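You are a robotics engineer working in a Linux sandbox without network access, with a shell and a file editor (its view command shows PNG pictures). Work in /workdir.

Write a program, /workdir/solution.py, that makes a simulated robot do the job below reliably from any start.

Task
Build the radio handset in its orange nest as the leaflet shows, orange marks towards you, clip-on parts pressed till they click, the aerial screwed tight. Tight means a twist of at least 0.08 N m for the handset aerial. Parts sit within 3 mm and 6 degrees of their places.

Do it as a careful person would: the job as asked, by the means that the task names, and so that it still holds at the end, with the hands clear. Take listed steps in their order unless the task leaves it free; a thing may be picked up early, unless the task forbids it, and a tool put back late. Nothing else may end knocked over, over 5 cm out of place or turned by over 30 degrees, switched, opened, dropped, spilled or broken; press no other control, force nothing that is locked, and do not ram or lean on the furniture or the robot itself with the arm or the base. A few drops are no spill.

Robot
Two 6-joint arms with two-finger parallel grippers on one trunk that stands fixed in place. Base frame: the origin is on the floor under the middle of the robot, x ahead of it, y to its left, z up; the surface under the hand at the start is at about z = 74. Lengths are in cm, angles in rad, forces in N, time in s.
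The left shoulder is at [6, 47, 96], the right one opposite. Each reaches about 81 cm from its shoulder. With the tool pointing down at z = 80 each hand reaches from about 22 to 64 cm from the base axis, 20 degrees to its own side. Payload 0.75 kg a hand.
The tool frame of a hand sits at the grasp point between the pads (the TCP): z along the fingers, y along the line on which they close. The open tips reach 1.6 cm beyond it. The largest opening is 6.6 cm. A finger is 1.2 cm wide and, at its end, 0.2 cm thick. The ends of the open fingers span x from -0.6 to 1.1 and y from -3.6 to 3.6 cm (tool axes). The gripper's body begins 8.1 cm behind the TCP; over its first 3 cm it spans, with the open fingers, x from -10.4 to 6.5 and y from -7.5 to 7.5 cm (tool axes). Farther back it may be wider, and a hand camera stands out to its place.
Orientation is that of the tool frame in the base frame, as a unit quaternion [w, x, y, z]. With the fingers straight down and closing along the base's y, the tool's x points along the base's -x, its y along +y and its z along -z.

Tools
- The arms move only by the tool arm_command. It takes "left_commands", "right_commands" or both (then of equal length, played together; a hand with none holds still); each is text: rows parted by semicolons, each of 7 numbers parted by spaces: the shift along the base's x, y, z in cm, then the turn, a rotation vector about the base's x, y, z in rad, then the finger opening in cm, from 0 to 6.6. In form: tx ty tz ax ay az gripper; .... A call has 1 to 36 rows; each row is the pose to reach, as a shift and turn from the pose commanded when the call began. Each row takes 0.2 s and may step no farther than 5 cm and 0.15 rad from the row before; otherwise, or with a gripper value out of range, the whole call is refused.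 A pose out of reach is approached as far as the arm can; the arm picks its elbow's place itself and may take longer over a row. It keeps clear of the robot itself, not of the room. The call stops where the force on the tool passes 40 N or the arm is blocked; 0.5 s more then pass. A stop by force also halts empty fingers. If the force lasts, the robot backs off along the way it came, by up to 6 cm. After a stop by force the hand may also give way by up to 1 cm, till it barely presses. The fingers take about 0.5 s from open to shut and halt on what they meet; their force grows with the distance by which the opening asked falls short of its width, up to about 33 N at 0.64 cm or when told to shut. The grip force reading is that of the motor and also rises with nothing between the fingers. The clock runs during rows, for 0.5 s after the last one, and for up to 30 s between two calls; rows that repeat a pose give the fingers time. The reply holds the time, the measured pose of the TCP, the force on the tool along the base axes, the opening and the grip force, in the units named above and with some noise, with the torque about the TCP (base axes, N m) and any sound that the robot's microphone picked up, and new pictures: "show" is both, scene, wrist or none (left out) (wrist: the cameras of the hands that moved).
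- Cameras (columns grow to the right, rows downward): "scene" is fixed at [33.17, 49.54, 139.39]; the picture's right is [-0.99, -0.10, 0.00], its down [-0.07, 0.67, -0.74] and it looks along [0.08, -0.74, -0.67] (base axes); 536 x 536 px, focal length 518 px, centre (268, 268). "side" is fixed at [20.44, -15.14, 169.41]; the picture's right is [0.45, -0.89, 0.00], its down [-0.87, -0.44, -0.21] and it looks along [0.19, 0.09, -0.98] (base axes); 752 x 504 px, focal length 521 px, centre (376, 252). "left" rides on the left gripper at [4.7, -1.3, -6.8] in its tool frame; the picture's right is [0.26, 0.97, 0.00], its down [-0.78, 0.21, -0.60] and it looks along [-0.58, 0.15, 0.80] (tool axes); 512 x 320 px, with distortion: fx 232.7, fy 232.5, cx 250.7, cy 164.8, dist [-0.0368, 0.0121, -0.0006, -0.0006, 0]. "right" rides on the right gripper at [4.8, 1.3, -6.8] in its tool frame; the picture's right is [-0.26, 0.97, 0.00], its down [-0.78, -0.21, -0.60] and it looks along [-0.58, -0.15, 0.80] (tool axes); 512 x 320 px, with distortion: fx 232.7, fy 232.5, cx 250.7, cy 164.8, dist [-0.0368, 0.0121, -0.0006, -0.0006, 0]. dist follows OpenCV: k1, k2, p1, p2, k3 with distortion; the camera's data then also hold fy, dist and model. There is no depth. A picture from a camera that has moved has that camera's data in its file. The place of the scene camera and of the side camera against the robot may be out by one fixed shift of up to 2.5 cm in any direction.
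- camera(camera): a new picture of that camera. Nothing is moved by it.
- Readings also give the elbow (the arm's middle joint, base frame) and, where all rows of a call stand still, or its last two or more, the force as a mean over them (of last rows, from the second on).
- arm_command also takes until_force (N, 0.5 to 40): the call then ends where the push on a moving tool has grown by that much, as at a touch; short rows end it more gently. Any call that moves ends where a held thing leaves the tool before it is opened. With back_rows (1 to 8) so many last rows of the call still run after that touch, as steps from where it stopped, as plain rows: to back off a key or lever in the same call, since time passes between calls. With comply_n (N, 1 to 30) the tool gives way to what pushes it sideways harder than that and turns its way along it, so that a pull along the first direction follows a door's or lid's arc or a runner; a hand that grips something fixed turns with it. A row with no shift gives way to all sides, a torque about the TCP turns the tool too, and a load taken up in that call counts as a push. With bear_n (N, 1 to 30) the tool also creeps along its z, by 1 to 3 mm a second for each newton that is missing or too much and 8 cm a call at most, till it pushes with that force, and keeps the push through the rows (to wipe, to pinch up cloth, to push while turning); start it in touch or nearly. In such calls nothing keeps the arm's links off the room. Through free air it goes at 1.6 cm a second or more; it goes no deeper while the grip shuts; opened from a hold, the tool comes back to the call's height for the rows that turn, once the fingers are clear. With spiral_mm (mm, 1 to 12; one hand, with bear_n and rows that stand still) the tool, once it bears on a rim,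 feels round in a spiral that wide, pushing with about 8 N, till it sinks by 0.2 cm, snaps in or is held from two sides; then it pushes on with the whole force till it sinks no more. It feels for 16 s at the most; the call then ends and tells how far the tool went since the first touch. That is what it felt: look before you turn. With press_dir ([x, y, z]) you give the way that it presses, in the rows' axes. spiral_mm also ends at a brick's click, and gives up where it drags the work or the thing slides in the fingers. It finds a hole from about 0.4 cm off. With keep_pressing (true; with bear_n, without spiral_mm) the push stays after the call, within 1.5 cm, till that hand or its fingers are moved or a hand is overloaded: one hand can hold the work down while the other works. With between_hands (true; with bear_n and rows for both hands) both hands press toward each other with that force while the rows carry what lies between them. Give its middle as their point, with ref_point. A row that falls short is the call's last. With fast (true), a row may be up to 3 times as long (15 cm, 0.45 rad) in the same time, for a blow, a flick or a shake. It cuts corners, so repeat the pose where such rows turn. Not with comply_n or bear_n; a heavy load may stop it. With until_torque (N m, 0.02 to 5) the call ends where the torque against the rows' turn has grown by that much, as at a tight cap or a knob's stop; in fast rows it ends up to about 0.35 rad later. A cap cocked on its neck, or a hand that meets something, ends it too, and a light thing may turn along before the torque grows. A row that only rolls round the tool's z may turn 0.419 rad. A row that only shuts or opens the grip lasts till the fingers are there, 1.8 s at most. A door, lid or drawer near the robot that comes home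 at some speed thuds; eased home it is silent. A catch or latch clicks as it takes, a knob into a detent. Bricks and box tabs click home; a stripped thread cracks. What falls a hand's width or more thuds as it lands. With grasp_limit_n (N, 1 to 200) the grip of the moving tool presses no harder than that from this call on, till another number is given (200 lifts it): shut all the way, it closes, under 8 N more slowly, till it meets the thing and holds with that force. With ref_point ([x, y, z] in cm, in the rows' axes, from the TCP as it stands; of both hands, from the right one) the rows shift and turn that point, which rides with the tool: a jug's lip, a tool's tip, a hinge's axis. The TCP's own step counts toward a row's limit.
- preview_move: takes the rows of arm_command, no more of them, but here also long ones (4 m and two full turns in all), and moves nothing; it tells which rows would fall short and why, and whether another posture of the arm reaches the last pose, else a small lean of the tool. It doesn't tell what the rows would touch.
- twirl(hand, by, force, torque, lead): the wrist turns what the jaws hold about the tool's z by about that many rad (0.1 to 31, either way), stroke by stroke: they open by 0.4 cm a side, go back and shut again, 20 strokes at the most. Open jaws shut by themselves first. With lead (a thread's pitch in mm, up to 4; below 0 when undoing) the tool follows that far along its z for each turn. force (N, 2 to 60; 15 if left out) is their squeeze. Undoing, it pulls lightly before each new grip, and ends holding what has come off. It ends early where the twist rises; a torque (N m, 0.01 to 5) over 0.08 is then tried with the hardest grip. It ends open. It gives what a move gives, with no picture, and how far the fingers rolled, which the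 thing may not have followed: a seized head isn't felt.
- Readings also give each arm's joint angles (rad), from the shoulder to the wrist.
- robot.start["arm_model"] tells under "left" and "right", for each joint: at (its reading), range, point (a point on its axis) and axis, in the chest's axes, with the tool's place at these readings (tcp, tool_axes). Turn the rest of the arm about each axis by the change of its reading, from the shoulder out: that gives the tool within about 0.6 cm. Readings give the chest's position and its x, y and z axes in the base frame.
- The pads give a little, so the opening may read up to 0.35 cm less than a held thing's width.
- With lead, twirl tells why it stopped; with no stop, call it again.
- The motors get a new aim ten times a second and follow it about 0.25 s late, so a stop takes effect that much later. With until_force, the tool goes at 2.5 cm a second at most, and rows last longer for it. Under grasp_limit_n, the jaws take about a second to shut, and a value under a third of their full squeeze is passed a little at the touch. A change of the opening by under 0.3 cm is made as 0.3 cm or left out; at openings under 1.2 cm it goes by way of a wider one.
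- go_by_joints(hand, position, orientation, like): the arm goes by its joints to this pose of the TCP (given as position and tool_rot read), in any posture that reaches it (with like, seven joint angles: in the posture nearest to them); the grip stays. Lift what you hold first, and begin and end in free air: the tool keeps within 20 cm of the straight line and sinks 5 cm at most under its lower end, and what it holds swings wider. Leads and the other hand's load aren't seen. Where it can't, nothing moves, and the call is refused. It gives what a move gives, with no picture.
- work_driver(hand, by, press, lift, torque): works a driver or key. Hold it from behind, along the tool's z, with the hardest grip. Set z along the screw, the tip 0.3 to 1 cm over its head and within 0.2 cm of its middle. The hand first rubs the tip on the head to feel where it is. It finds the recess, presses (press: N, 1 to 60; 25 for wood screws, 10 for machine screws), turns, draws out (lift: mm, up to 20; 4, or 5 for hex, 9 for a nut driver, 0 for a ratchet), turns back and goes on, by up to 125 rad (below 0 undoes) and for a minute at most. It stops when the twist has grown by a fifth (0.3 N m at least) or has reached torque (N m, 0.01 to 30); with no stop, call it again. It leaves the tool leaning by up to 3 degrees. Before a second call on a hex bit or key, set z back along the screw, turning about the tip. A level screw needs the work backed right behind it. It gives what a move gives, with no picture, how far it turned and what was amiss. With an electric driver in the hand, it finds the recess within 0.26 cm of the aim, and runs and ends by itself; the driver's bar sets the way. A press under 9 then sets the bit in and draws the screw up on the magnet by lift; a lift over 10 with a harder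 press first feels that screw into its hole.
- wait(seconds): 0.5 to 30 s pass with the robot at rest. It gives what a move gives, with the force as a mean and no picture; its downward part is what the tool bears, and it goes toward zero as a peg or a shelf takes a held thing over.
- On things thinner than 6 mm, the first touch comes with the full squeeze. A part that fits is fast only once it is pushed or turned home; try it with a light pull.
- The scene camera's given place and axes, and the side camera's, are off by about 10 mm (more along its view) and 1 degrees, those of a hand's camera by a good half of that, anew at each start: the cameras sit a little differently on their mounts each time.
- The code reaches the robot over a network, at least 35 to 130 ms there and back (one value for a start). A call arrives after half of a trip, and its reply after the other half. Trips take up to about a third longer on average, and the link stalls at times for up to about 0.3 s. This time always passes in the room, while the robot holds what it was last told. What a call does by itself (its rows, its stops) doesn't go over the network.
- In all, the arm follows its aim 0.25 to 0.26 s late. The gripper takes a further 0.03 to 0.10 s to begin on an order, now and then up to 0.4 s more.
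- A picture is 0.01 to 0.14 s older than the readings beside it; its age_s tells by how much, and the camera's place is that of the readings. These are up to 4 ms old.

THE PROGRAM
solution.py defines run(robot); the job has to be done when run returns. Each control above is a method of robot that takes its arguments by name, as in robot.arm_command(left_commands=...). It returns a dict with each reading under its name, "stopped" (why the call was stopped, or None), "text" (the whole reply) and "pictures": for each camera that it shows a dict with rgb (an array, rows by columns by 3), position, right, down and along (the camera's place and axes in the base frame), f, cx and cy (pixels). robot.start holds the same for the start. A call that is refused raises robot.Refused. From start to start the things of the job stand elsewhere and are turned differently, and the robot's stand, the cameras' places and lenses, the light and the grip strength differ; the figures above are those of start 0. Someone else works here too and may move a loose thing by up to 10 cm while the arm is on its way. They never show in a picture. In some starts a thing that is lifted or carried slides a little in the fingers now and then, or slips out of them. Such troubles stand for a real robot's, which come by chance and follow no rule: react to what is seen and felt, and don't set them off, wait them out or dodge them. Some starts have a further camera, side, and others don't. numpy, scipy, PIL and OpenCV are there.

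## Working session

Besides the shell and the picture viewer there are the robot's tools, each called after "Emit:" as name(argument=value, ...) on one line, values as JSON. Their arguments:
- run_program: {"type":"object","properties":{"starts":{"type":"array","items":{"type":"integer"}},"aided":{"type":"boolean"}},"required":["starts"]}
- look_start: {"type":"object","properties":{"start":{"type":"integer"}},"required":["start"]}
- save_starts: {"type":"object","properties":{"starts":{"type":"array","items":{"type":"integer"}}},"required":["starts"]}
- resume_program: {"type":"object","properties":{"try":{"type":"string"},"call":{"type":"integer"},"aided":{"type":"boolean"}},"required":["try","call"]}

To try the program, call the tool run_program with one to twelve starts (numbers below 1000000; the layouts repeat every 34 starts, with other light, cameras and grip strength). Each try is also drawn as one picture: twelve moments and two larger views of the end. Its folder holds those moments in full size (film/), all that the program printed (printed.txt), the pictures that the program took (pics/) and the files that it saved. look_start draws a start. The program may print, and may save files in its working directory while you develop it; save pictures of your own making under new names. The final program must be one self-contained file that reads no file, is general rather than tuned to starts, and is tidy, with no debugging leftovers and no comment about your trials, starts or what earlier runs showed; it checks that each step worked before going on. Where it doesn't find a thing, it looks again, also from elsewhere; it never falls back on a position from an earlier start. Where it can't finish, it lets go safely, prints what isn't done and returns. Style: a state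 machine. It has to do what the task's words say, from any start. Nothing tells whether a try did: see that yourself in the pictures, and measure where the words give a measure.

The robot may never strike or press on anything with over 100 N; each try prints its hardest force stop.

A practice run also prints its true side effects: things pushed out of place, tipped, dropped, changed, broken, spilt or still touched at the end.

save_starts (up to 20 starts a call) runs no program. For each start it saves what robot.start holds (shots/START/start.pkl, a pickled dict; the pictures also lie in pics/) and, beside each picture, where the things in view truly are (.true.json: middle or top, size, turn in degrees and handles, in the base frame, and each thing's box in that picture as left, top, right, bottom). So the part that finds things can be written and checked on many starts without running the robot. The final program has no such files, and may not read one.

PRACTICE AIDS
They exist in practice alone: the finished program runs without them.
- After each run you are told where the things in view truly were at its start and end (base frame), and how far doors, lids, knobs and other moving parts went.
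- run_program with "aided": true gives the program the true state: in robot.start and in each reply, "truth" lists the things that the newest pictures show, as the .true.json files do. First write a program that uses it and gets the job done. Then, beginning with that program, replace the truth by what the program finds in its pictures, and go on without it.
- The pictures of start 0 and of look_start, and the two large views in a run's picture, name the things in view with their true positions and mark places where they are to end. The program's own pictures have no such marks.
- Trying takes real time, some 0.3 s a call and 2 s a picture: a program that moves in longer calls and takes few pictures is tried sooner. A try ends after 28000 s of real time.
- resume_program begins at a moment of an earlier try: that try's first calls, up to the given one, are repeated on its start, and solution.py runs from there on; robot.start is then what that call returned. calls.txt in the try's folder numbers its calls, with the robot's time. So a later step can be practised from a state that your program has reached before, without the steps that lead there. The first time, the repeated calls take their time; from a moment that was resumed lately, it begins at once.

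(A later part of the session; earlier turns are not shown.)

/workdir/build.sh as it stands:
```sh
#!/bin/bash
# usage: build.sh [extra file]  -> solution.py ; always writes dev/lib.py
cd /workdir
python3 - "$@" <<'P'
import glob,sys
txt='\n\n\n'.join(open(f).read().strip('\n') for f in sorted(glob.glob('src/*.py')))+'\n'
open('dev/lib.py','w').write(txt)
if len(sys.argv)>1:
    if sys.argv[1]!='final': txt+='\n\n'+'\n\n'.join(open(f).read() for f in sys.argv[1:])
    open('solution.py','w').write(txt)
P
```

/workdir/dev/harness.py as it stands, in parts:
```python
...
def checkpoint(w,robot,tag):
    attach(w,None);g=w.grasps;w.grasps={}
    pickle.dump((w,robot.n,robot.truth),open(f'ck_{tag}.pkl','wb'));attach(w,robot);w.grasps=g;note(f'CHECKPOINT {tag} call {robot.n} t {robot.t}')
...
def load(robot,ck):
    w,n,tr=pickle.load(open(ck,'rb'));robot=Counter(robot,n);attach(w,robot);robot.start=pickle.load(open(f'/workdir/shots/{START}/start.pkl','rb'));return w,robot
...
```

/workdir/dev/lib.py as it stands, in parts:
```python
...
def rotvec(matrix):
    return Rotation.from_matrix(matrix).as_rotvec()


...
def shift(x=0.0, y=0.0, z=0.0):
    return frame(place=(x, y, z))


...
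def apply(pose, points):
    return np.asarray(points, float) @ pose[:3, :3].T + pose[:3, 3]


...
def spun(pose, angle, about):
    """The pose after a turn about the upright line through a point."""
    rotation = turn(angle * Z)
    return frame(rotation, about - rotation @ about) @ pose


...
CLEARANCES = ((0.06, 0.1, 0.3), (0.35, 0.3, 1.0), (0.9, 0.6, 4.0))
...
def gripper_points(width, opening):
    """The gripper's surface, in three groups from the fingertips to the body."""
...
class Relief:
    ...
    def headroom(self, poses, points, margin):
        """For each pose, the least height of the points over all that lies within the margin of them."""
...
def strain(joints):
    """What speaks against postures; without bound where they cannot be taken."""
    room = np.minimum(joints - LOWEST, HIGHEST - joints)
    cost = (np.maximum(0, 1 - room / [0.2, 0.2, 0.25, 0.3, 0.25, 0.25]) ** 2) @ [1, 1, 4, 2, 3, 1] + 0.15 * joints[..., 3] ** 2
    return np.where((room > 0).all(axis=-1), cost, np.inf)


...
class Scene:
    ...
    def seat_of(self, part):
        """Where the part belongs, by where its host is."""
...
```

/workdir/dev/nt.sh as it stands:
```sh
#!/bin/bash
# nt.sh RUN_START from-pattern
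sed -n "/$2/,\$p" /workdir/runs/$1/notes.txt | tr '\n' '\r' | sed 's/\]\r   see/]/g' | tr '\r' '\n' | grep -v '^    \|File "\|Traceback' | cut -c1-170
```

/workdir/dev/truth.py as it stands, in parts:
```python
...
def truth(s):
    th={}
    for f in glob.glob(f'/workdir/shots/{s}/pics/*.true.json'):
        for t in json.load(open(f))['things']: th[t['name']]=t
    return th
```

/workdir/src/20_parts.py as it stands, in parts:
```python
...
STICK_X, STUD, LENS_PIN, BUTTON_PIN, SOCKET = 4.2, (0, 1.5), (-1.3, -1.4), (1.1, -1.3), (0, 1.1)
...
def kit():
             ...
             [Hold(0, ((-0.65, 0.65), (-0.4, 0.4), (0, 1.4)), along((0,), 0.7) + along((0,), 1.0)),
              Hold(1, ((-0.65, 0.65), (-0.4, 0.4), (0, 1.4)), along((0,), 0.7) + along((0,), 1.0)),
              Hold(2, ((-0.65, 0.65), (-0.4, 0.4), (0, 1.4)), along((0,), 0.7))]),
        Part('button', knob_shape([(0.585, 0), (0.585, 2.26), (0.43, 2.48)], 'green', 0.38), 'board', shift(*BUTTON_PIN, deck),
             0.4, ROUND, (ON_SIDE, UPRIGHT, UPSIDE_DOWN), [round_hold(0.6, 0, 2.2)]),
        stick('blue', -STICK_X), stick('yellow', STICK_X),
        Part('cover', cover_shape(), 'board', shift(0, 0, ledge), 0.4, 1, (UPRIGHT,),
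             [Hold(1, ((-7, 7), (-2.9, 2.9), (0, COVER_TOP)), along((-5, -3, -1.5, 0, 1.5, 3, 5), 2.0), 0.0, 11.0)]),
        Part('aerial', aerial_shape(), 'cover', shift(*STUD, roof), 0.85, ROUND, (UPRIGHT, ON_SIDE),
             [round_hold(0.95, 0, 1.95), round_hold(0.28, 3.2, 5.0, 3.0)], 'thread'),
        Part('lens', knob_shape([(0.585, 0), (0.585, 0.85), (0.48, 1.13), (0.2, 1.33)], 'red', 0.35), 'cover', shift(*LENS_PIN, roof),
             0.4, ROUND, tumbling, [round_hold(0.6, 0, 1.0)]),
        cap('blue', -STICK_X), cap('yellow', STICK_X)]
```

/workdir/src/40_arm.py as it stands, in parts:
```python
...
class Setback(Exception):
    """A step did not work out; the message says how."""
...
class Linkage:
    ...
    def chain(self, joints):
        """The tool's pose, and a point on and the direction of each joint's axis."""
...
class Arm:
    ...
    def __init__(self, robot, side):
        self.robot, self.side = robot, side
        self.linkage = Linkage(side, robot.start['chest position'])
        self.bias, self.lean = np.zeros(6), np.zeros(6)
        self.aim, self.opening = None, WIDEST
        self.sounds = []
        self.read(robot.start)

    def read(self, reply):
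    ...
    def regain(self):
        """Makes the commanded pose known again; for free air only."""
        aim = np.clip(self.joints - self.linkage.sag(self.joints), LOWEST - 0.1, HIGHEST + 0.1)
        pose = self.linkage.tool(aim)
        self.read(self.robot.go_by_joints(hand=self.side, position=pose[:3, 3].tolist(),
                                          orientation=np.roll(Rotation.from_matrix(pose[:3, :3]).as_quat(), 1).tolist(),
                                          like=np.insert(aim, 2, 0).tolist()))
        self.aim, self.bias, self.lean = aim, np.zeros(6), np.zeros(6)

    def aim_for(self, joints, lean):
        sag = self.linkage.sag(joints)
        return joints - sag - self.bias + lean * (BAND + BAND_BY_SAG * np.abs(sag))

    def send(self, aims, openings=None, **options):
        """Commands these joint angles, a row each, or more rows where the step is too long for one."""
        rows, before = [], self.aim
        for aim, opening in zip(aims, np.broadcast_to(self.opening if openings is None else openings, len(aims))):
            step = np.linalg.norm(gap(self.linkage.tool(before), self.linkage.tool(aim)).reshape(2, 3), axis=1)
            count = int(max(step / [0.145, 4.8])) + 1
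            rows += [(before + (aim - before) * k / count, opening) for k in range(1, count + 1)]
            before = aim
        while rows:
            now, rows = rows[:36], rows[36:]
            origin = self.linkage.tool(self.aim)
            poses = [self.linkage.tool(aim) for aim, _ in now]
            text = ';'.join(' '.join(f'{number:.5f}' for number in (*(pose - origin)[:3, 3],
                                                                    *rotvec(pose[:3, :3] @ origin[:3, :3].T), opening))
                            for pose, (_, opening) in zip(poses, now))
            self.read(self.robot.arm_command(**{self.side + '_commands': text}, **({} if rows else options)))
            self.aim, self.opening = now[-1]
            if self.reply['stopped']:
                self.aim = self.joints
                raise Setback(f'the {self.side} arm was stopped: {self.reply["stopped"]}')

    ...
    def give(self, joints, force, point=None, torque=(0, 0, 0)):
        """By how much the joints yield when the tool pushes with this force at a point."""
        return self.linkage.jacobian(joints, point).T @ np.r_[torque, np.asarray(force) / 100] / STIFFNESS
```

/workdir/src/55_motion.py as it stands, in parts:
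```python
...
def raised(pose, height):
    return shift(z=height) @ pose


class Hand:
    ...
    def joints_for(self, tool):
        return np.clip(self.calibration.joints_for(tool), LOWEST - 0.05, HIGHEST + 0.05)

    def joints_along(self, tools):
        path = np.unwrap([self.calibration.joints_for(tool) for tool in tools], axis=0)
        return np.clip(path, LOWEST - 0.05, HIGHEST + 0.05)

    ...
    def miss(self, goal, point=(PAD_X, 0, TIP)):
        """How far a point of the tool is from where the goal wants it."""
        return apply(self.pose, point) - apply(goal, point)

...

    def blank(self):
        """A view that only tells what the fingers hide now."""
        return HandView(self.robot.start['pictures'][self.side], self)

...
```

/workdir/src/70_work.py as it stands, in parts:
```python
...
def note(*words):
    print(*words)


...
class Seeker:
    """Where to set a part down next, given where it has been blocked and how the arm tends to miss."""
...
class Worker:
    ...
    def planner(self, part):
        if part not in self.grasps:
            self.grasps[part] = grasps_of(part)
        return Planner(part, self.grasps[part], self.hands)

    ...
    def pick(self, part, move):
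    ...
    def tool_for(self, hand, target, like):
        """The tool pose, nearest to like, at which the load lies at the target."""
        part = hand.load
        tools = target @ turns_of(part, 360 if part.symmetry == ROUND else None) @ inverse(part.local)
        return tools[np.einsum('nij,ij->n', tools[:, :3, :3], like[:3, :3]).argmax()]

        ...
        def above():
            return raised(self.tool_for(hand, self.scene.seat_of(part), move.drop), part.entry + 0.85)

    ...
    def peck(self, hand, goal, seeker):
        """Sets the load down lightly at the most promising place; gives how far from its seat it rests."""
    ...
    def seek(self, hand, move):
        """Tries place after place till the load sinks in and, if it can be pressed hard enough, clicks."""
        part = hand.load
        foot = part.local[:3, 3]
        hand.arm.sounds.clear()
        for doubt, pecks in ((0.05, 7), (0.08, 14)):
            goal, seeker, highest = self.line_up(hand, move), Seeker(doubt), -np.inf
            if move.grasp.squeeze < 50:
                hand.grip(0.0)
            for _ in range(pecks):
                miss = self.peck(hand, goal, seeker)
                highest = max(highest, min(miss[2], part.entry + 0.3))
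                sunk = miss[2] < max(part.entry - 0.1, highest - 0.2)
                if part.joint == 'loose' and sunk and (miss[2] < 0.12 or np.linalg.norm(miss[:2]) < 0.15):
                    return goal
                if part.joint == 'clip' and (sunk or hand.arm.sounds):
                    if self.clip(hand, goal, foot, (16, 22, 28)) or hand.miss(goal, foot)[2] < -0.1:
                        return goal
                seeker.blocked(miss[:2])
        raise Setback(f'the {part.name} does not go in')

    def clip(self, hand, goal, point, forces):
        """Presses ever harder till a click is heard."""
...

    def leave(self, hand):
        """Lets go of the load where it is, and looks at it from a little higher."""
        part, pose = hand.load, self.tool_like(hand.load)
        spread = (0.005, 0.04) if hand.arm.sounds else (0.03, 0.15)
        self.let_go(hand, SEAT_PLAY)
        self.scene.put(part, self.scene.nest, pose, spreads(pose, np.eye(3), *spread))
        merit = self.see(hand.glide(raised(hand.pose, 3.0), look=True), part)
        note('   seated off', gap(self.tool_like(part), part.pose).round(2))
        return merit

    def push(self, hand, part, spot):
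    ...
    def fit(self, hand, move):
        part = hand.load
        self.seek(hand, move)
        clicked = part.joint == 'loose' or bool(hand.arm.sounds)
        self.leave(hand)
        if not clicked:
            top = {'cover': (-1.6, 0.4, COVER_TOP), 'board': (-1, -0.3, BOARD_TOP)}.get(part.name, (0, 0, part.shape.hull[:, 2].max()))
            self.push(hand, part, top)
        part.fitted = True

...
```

```bash
cd /workdir; dev/nt.sh 028_start13 '.' | cut -c1-150
```

```text
   peck [0. 0.] [ 0.08 -0.08  0.82] [-0.07 -0.08  0.44] [-2.  -1.4  4.2] [] 1.87
turned 0 miss [ 0.1   0.16 -0.07] F [-4.4 -6.9  2.8] T [0.08, -0.08, 0.16] w 1.87 31.7 lag [-4. 16.  1.  6.  9.  8.] []
   back miss [-0.12 -0.02 -0.34] F [10.4 11.2 -4.6] T [-0.12, 0.07, -0.13] w 2.66 0.1 lag [ -5. -14.   4.   5.   1. -11.] []
turned 1 miss [ 0.07  0.23 -0.14] F [-3.1 -2.2  2.6] T [-0.12, -0.01, 0.19] w 1.94 10.6 lag [-4. 13.  6.  3.  7. 10.] []
[42.9, -8.2, 83.9] 132.0
   back miss [-0.06 -0.02 -0.31] F [ 5.4  6.5 -4.1] T [0.1, -0.04, -0.12] w 2.74 0.0 lag [ -4. -15.   7.   3.  -1.  -6.] []
turned 2 miss [ 0.04  0.27 -0.15] F [-1.3 -1.   2.2] T [-0.02, -0.03, 0.13] w 1.91 9.7 lag [-5. 10. 10.  3.  3.  8.] []
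   back miss [-0.08 -0.05 -0.33] F [ 5.8  6.3 -3.7] T [0.04, -0.12, -0.09] w 2.7 0.0 lag [ -3. -17.   9.   0.  -5.  -2.] []
turned 3 miss [ 0.04  0.25 -0.1 ] F [-2.3 -2.5  3.1] T [0.02, -0.05, 0.14] w 1.94 9.9 lag [-5. 14.  5.  3.  7. 10.] []
[42.9, -8.2, 83.9] -95.0
   back miss [-0.08  0.03 -0.31] F [ 5.8  6.6 -4. ] T [0.03, -0.08, -0.08] w 2.65 0.1 lag [ -4. -15.   6.   0.   1.  -2.] []
turned 4 miss [ 0.06  0.21 -0.14] F [-1.2 -0.7  2.2] T [-0.1, -0.01, 0.17] w 1.91 10.8 lag [-4. 16. -2.  2. 14.  7.] []
   back miss [-0.02  0.05 -0.37] F [ 9.8 11.6 -3.6] T [-0.11, 0.04, -0.1] w 2.7 0.0 lag [ -3. -18.  11.  -0.  -1.  -2.] []
turned 5 miss [ 0.01  0.21 -0.16] F [-6.2 -6.7  1.1] T [0.18, -0.24, 0.17] w 1.94 12.0 lag [-5. 14.  2.  2.  8. 12.] []
[42.9, -8.2, 83.8] 37.0
   back miss [-0.01  0.08 -0.33] F [ 7.   8.4 -2.8] T [-0.01, -0.13, -0.1] w 2.65 0.0 lag [ -2. -19.  15.  -2.  -5.   1.] []
turned 6 miss [ 0.01  0.2  -0.12] F [-5.3 -4.9  2.3] T [0.03, -0.07, 0.16] w 1.91 10.1 lag [-4. 16.  0.  2. 10. 12.] []
   back miss [-0.07 -0.03 -0.36] F [ 5.1  6.6 -4. ] T [0.06, -0.11, -0.11] w 2.7 0.0 lag [ -2. -15.   6.  -2.   1.  -2.] []
turned 7 miss [-0.    0.19 -0.09] F [-3.9 -4.1  2.6] T [0.0, -0.09, 0.14] w 1.94 11.1 lag [-5. 15.  1.  3.  7. 12.] []
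[42.8, -8.2, 83.8] 169.0
   back miss [-0.02  0.04 -0.37] F [ 9.9 11.9 -3.8] T [-0.08, 0.04, -0.1] w 2.75 0.0 lag [ -3. -19.  12.  -0.  -2.  -6.] []
turned 8 miss [ 0.06  0.27 -0.08] F [-5.6 -6.8  1.1] T [0.13, -0.19, 0.16] w 1.89 12.0 lag [-5. 12.  8.  3.  4. 10.] []
   back miss [-0.14  0.05 -0.34] F [ 4.   5.2 -3.4] T [0.05, -0.13, -0.09] w 2.68 0.1 lag [ -4. -16.   8.  -2.  -2.  -2.] []
turned 9 miss [0.05 0.6  0.21] F [-3.3 -4.4  3.2] T [0.23, -0.25, 0.34] w 1.91 9.9 lag [-9. 17. 10.  2.  9. 19.] []
[42.8, -8.6, 84.1] 0.0
   back miss [-0.16  0.09 -0.44] F [10.1 11.3 -3.7] T [-0.14, 0.03, -0.1] w 2.68 0.1 lag [ -8. -17.   6.   7.   3. -11.] []
   STOP stopped in row 15 (right hand): the held thing left the tool; the commanded pose is now the measured one
lib.Setback: the right arm was stopped: stopped in row 15 (right hand): the held thing left the tool; the commanded pose is now the measured one
```

```bash
cd /workdir
python3 - <<'E'
p='/workdir/src/40_arm.py';s=open(p).read()
s=s.replace('''                self.aim = self.joints
                raise Setback(''','''                self.aim, self.lost = self.joints, True
                if 'until_torque' in options and 'torque' in self.reply['stopped']:
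                    return
                raise Setback(''')
s=s.replace("        self.sounds = []\n","        self.sounds, self.lost = [], True\n")
s=s.replace("self.aim, self.bias, self.lean = aim, np.zeros(6), np.zeros(6)","self.aim, self.bias, self.lean, self.lost = aim, np.zeros(6), np.zeros(6), False")
open(p,'w').write(s)
p='/workdir/src/55_motion.py';s=open(p).read()
s=s.replace('''    def blank(self):''','''    def orbit(self, pose, axis, start, end, push=0.0):
        """The aims that take the tool round an upright axis, from one turn of the pose to another, pushing down."""
        angles = np.linspace(start, end, int(abs(end - start) / 0.13) + 2)
        path = self.joints_along([spun(pose, angle, axis) for angle in angles])
        return [self.arm.aim_for(joints, 0.6 * np.clip((joints - before) / 0.002, -1, 1)) + self.arm.give(joints, -push * Z)
                for before, joints in zip(path, path[1:])]

    def blank(self):''')
open(p,'w').write(s)
p='/workdir/src/70_work.py';s=open(p).read()
s=s.replace('''                if part.joint == 'clip' and''','''                if part.joint == 'thread' and sunk:
                    return goal
                if part.joint == 'clip' and''')
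s=s.replace("max(part.entry - 0.1, highest - 0.2)","max(0.75 * part.entry, highest - 0.2)")
s=s.replace('''    def leave(self, hand):''','''    def sweep(self, hand, pose, axis):
        """The turns of the tool about the axis between which a stroke is to run, clockwise from above."""
        angles = np.linspace(-2, 2, 41)
        tools = np.array([spun(pose, angle, axis) for angle in angles])
        joints = hand.calibration.joints_for(tools, hand.arm.joints)
        cost = strain(joints) + 3 * np.maximum(0, 1.15 - joints[:, 2]) ** 2 + 0.01 * np.abs(angles)
        cost[np.abs(joints - np.unwrap(joints, axis=0) - (joints - np.unwrap(joints, axis=0))[20]).max(axis=1) > 1] = np.inf
        relief = self.scene.relief()
        for points, (margin, least, _) in zip(gripper_points(hand.arm.width, hand.arm.width + 0.9), CLEARANCES):
            cost[relief.headroom(tools, points, margin) < least] += 10
        low = high = 20
        while high - low < 14 and min(cost[low - 1], cost[high + 1]) < max(cost[20] + 1, 2 if high - low > 6 else 9):
            low, high = (low - 1, high) if cost[low - 1] <= cost[high + 1] else (low, high + 1)
        return angles[high], angles[low]

    def screw(self, hand):
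        """Turns the load stroke by stroke till the twist has stopped two strokes running; gives by how much it went round."""
        part, arm = hand.load, hand.arm
        pose, foot = hand.pose, part.local[:3, 3]
        axis, opening = apply(pose, foot), arm.width + 0.85
        first, last = self.sweep(hand, pose, axis)
        note('   sweep', first, last)
        start, turned, balked, lift = 0.0, 0.0, False, 0.15
        while turned < 32:
            before = hand.pose
            arm.send(hand.orbit(pose, axis, start, last, 7.0), 0.0, grasp_limit_n=13, until_torque=0.13)
            went = -rotvec(hand.pose[:3, :3] @ before[:3, :3].T)[2]
            turned += went
            note('   stroke', round(went, 2), round(turned, 1), hand.miss(pose, foot).round(2), arm.force, arm.reply[hand.side + '_ft_torque'], arm.reply['stopped'], arm.sounds)
            if arm.reply['stopped'] and balked and went < 0.5:
                return turned
            balked = bool(arm.reply['stopped'])
            still, back = arm.aim_for(arm.joints, 0), hand.orbit(raised(pose, lift), axis, start - went, first)
            arm.send([still, still, *back, back[-1], back[-1]], [0.0] + [opening] * (len(back) + 2) + [0.0], grasp_limit_n=13)
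            note('   back', hand.miss(pose, foot).round(2), arm.width)
            if abs(arm.width - opening + 0.85) > 0.3:
                raise Setback(f'the fingers lost the {part.name}')
            start, lift = first, np.clip(lift - 0.6 * hand.miss(pose, foot)[2], -0.3, 0.6)
        raise Setback(f'the {part.name} turns without getting tight')

    def leave(self, hand):''')
s=s.replace("        clicked = part.joint == 'loose' or bool(hand.arm.sounds)\n","        if part.joint == 'thread':\n            self.screw(hand)\n        clicked = part.joint != 'clip' or bool(hand.arm.sounds)\n")
s=s.replace("raised(hand.pose, 3.0), look=True), part)\n","raised(hand.pose, 3.0), look=True), part)\n        if hand.arm.lost:\n            hand.arm.regain()\n")
open(p,'w').write(s)
p='/workdir/src/20_parts.py';s=open(p).read()
s=s.replace("shift(*STUD, roof), 0.85","shift(*STUD, roof), 0.8")
open(p,'w').write(s)
E
./build.sh
cat > solution.py <<'E'
import sys; sys.path.insert(0,'/workdir/dev')
from harness import *
def run(robot):
    d='/workdir/runs/026_start13/'
    w,robot=load(robot,d+'ck_aerial_above.pkl');m=pickle.load(open(d+'move_aerial.pkl','rb'));h=w.hands[m.side];a=h.arm;a.sounds.clear()
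    for g in w.hands.values(): g.arm.lost=False
    try:
        sc=w.scene;p=sc.named['aerial'];goal=w.tool_for(h,sc.seat_of(p),m.drop);foot=p.local[:3,3]
        w.peck(h,goal,Seeker(.05));w.screw(h);w.leave(h);p.fitted=True;note([robot.truth[n]['centre'] for n in ('case','aerial')]);checkpoint(w,robot,'aerial')
        p=sc.named['lens'];ch=w.planner(p).chain(p.pose,sc.seat_of(p),sc.relief(without=p));m=ch[0];note(len(ch),m.side,m.grasp.pose,m.cost)
        w.pick(p,m);w.fit(w.hands[m.side],m);note(robot.truth['lens'])
    except Exception: note(traceback.format_exc())
E
```

```text
(no output)
```

Emit:
resume_program(try="026_start13", call=96, aided=true)

```text
start 13: the program ran to its end; ended at 375 s after 30 calls; force stops 0; side effects: handset aerial is still touched; picture: runs/029_start13/film.png
truly, at the start (base frame, cm): handset case middle [27.0, 13.2, 74.8], turned -82.0 degrees; nine-volt battery middle [38.4, -31.9, 74.8], turned 44.0 degrees; circuit board middle [40.7, 15.8, 74.8], turned 177.0 degrees; radio crystal middle [49.8, -27.6, 74.4], turned 80.0 degrees; green power button middle [25.1, -1.0, 74.6], turned 159.0 degrees; blue stick unit middle [54.9, -18.0, 75.3], turned 4.0 degrees; yellow stick unit middle [32.8, -12.0, 75.3], turned 107.0 degrees; handset cover middle [34.1, -22.6, 76.0], turned -164.0 degrees; handset aerial middle [49.8, -22.9, 78.5], turned -53.0 degrees; red lamp lens middle [30.2, 0.4, 74.7], turned 38.0 degrees; blue thumb cap middle [23.8, -21.2, 74.7], turned 166.0 degrees; yellow thumb cap middle [31.3, -30.4, 74.7], turned -65.0 degrees; new white gear middle [35.2, 30.5, 75.1], turned -90.0 degrees; handset leaflet middle [72.6, -3.8, 87.3], turned -100.0 degrees; green gear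 middle [42.2, 40.9, 76.2], turned -90.0 degrees; orange gear middle [42.2, 44.2, 75.9], turned -90.0 degrees
truly, at the end (base frame, cm): handset case middle [41.7, -8.0, 75.4], turned -90.0 degrees; nine-volt battery middle [38.4, -31.9, 74.8], turned 44.0 degrees; circuit board middle [41.7, -8.0, 76.6], turned -90.0 degrees; green power button middle [25.1, -1.0, 74.6], turned 159.0 degrees; blue stick unit middle [54.9, -18.0, 75.3], turned 4.0 degrees; yellow stick unit middle [32.8, -12.0, 75.3], turned 107.0 degrees; handset cover middle [41.7, -8.0, 77.8], turned -90.0 degrees; handset aerial middle [43.3, -8.0, 83.5], turned 3.0 degrees; red lamp lens middle [30.2, 0.4, 74.7], turned 38.0 degrees; blue thumb cap middle [23.8, -21.2, 74.7], turned 166.0 degrees; yellow thumb cap middle [31.3, -30.4, 74.7], turned -65.0 degrees; red thumb nut middle [42.2, 47.0, 80.3], turned -90.0 degrees; clear bridge middle [42.2, 47.0, 79.1], turned -90.0 degrees; blue gear middle [42.2, 47.0, 76.8], turned -90.0 degrees; green gear middle [42.2, 40.9, 76.2], turned -90.0 degrees; orange gear middle [42.2, 44.2, 75.9], turned -90.0 degrees
```

```bash
cd /workdir; dev/nt.sh 029_start13 '.' | cut -c1-190
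```

```text
   peck [0. 0.] [ 0.08 -0.08  0.82] [-0.07 -0.08  0.44] [-2.  -1.4  4.2] [] 1.87
   sweep 0.10000000000000009 -1.2999999999999998
   stroke 1.29 1.3 [ 0.08  0.13 -0.11] [-4.6 -7.3  5.9] [0.16, 0.01, 0.13] None []
   back [-0.17 -0.09 -0.27] 1.94
   stroke 1.39 2.7 [-0.04  0.34 -0.29] [-5.5 -5.7  4.9] [0.16, -0.14, 0.14] None []
   back [-0.09  0.05 -0.1 ] 1.93
   stroke 1.39 4.1 [ 0.01  0.3  -0.14] [-5.7 -5.7  5.8] [0.13, -0.12, 0.18] None []
   back [-0.06 -0.01  0.01] 1.89
   stroke 1.38 5.5 [ 0.03  0.25 -0.02] [-1.7 -1.   6.5] [0.03, -0.02, 0.14] None []
   back [-0.15 -0.06  0.02] 1.91
   stroke 1.39 6.8 [ 0.    0.34 -0.01] [-5.3 -5.2  6.4] [0.07, -0.06, 0.12] None []
   back [-0.05 -0.04 -0.15] 1.93
   stroke 1.39 8.2 [ 0.03  0.27 -0.16] [-4.7 -6.5  4.8] [0.2, -0.11, 0.16] None []
   back [-0.06 -0.02  0.01] 1.94
   stroke 1.39 9.6 [ 0.05  0.25 -0.07] [-2.8 -3.6  4.8] [0.01, 0.02, 0.13] None []
   back [-0.11 -0.06  0.05] 1.91
   stroke 1.39 11.0 [0.01 0.3  0.05] [-2.3 -2.7  5.2] [-0.01, -0.03, 0.14] None []
   back [-0.19 -0.06  0.03] 1.91
   stroke 1.38 12.4 [0.01 0.38 0.03] [-5.7 -4.6  6.5] [0.21, -0.2, 0.17] None []
   back [-0.13  0.   -0.01] 1.93
   stroke 1.39 13.8 [-0.    0.35 -0.01] [-5.  -5.6  5.9] [0.23, -0.23, 0.14] None []
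   back [-0.08 -0.01  0.04] 1.94
   stroke 1.39 15.2 [ 0.02  0.29 -0.  ] [-2.2 -1.6  6. ] [0.01, -0.07, 0.2] None []
   back [-0.12 -0.06  0.04] 1.91
   stroke 1.39 16.6 [ 0.06  0.28 -0.01] [1.3 1.2 7.3] [-0.08, 0.06, 0.11] None []
   back [-0.12  0.05 -0.03] 1.91
   stroke 1.39 18.0 [-0.03  0.3  -0.05] [-2.8 -4.5  6.2] [-0.07, 0.0, 0.14] None []
   back [-0.08 -0.02  0.  ] 1.91
   STOP stopped in row 11 (right hand): the torque grew by the amount asked; the commanded pose is now the measured one
   stroke 1.38 19.3 [-0.11  0.47 -0.15] [-4.2 -5.   0.6] [0.09, -0.07, -0.08] stopped in row 11 (right hand): the torque grew by the amount asked; the commanded pose is n
   back [0.43 0.22 1.86] 0.52
lib.Setback: the fingers lost the aerial
```

```bash
cd /workdir; ls; wc -l src/*.py; cat build.sh
```

```text
build.sh
dev
pics
runs
shots
solution.py
src
start0
tmp
   13 src/00_head.py
  214 src/10_geom.py
  191 src/20_parts.py
  238 src/30_vision.py
   45 src/35_hand.py
  147 src/40_arm.py
   96 src/45_belief.py
  220 src/50_plan.py
  155 src/55_motion.py
  206 src/60_scene.py
  296 src/70_work.py
 1821 total
#!/bin/bash
# usage: build.sh [extra file]  -> solution.py ; always writes dev/lib.py
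cd /workdir
python3 - "$@" <<'P'
import glob,sys
txt='\n\n\n'.join(open(f).read().strip('\n') for f in sorted(glob.glob('src/*.py')))+'\n'
open('dev/lib.py','w').write(txt)
if len(sys.argv)>1:
    if sys.argv[1]!='final': txt+='\n\n'+'\n\n'.join(open(f).read() for f in sys.argv[1:])
    open('solution.py','w').write(txt)
P
```

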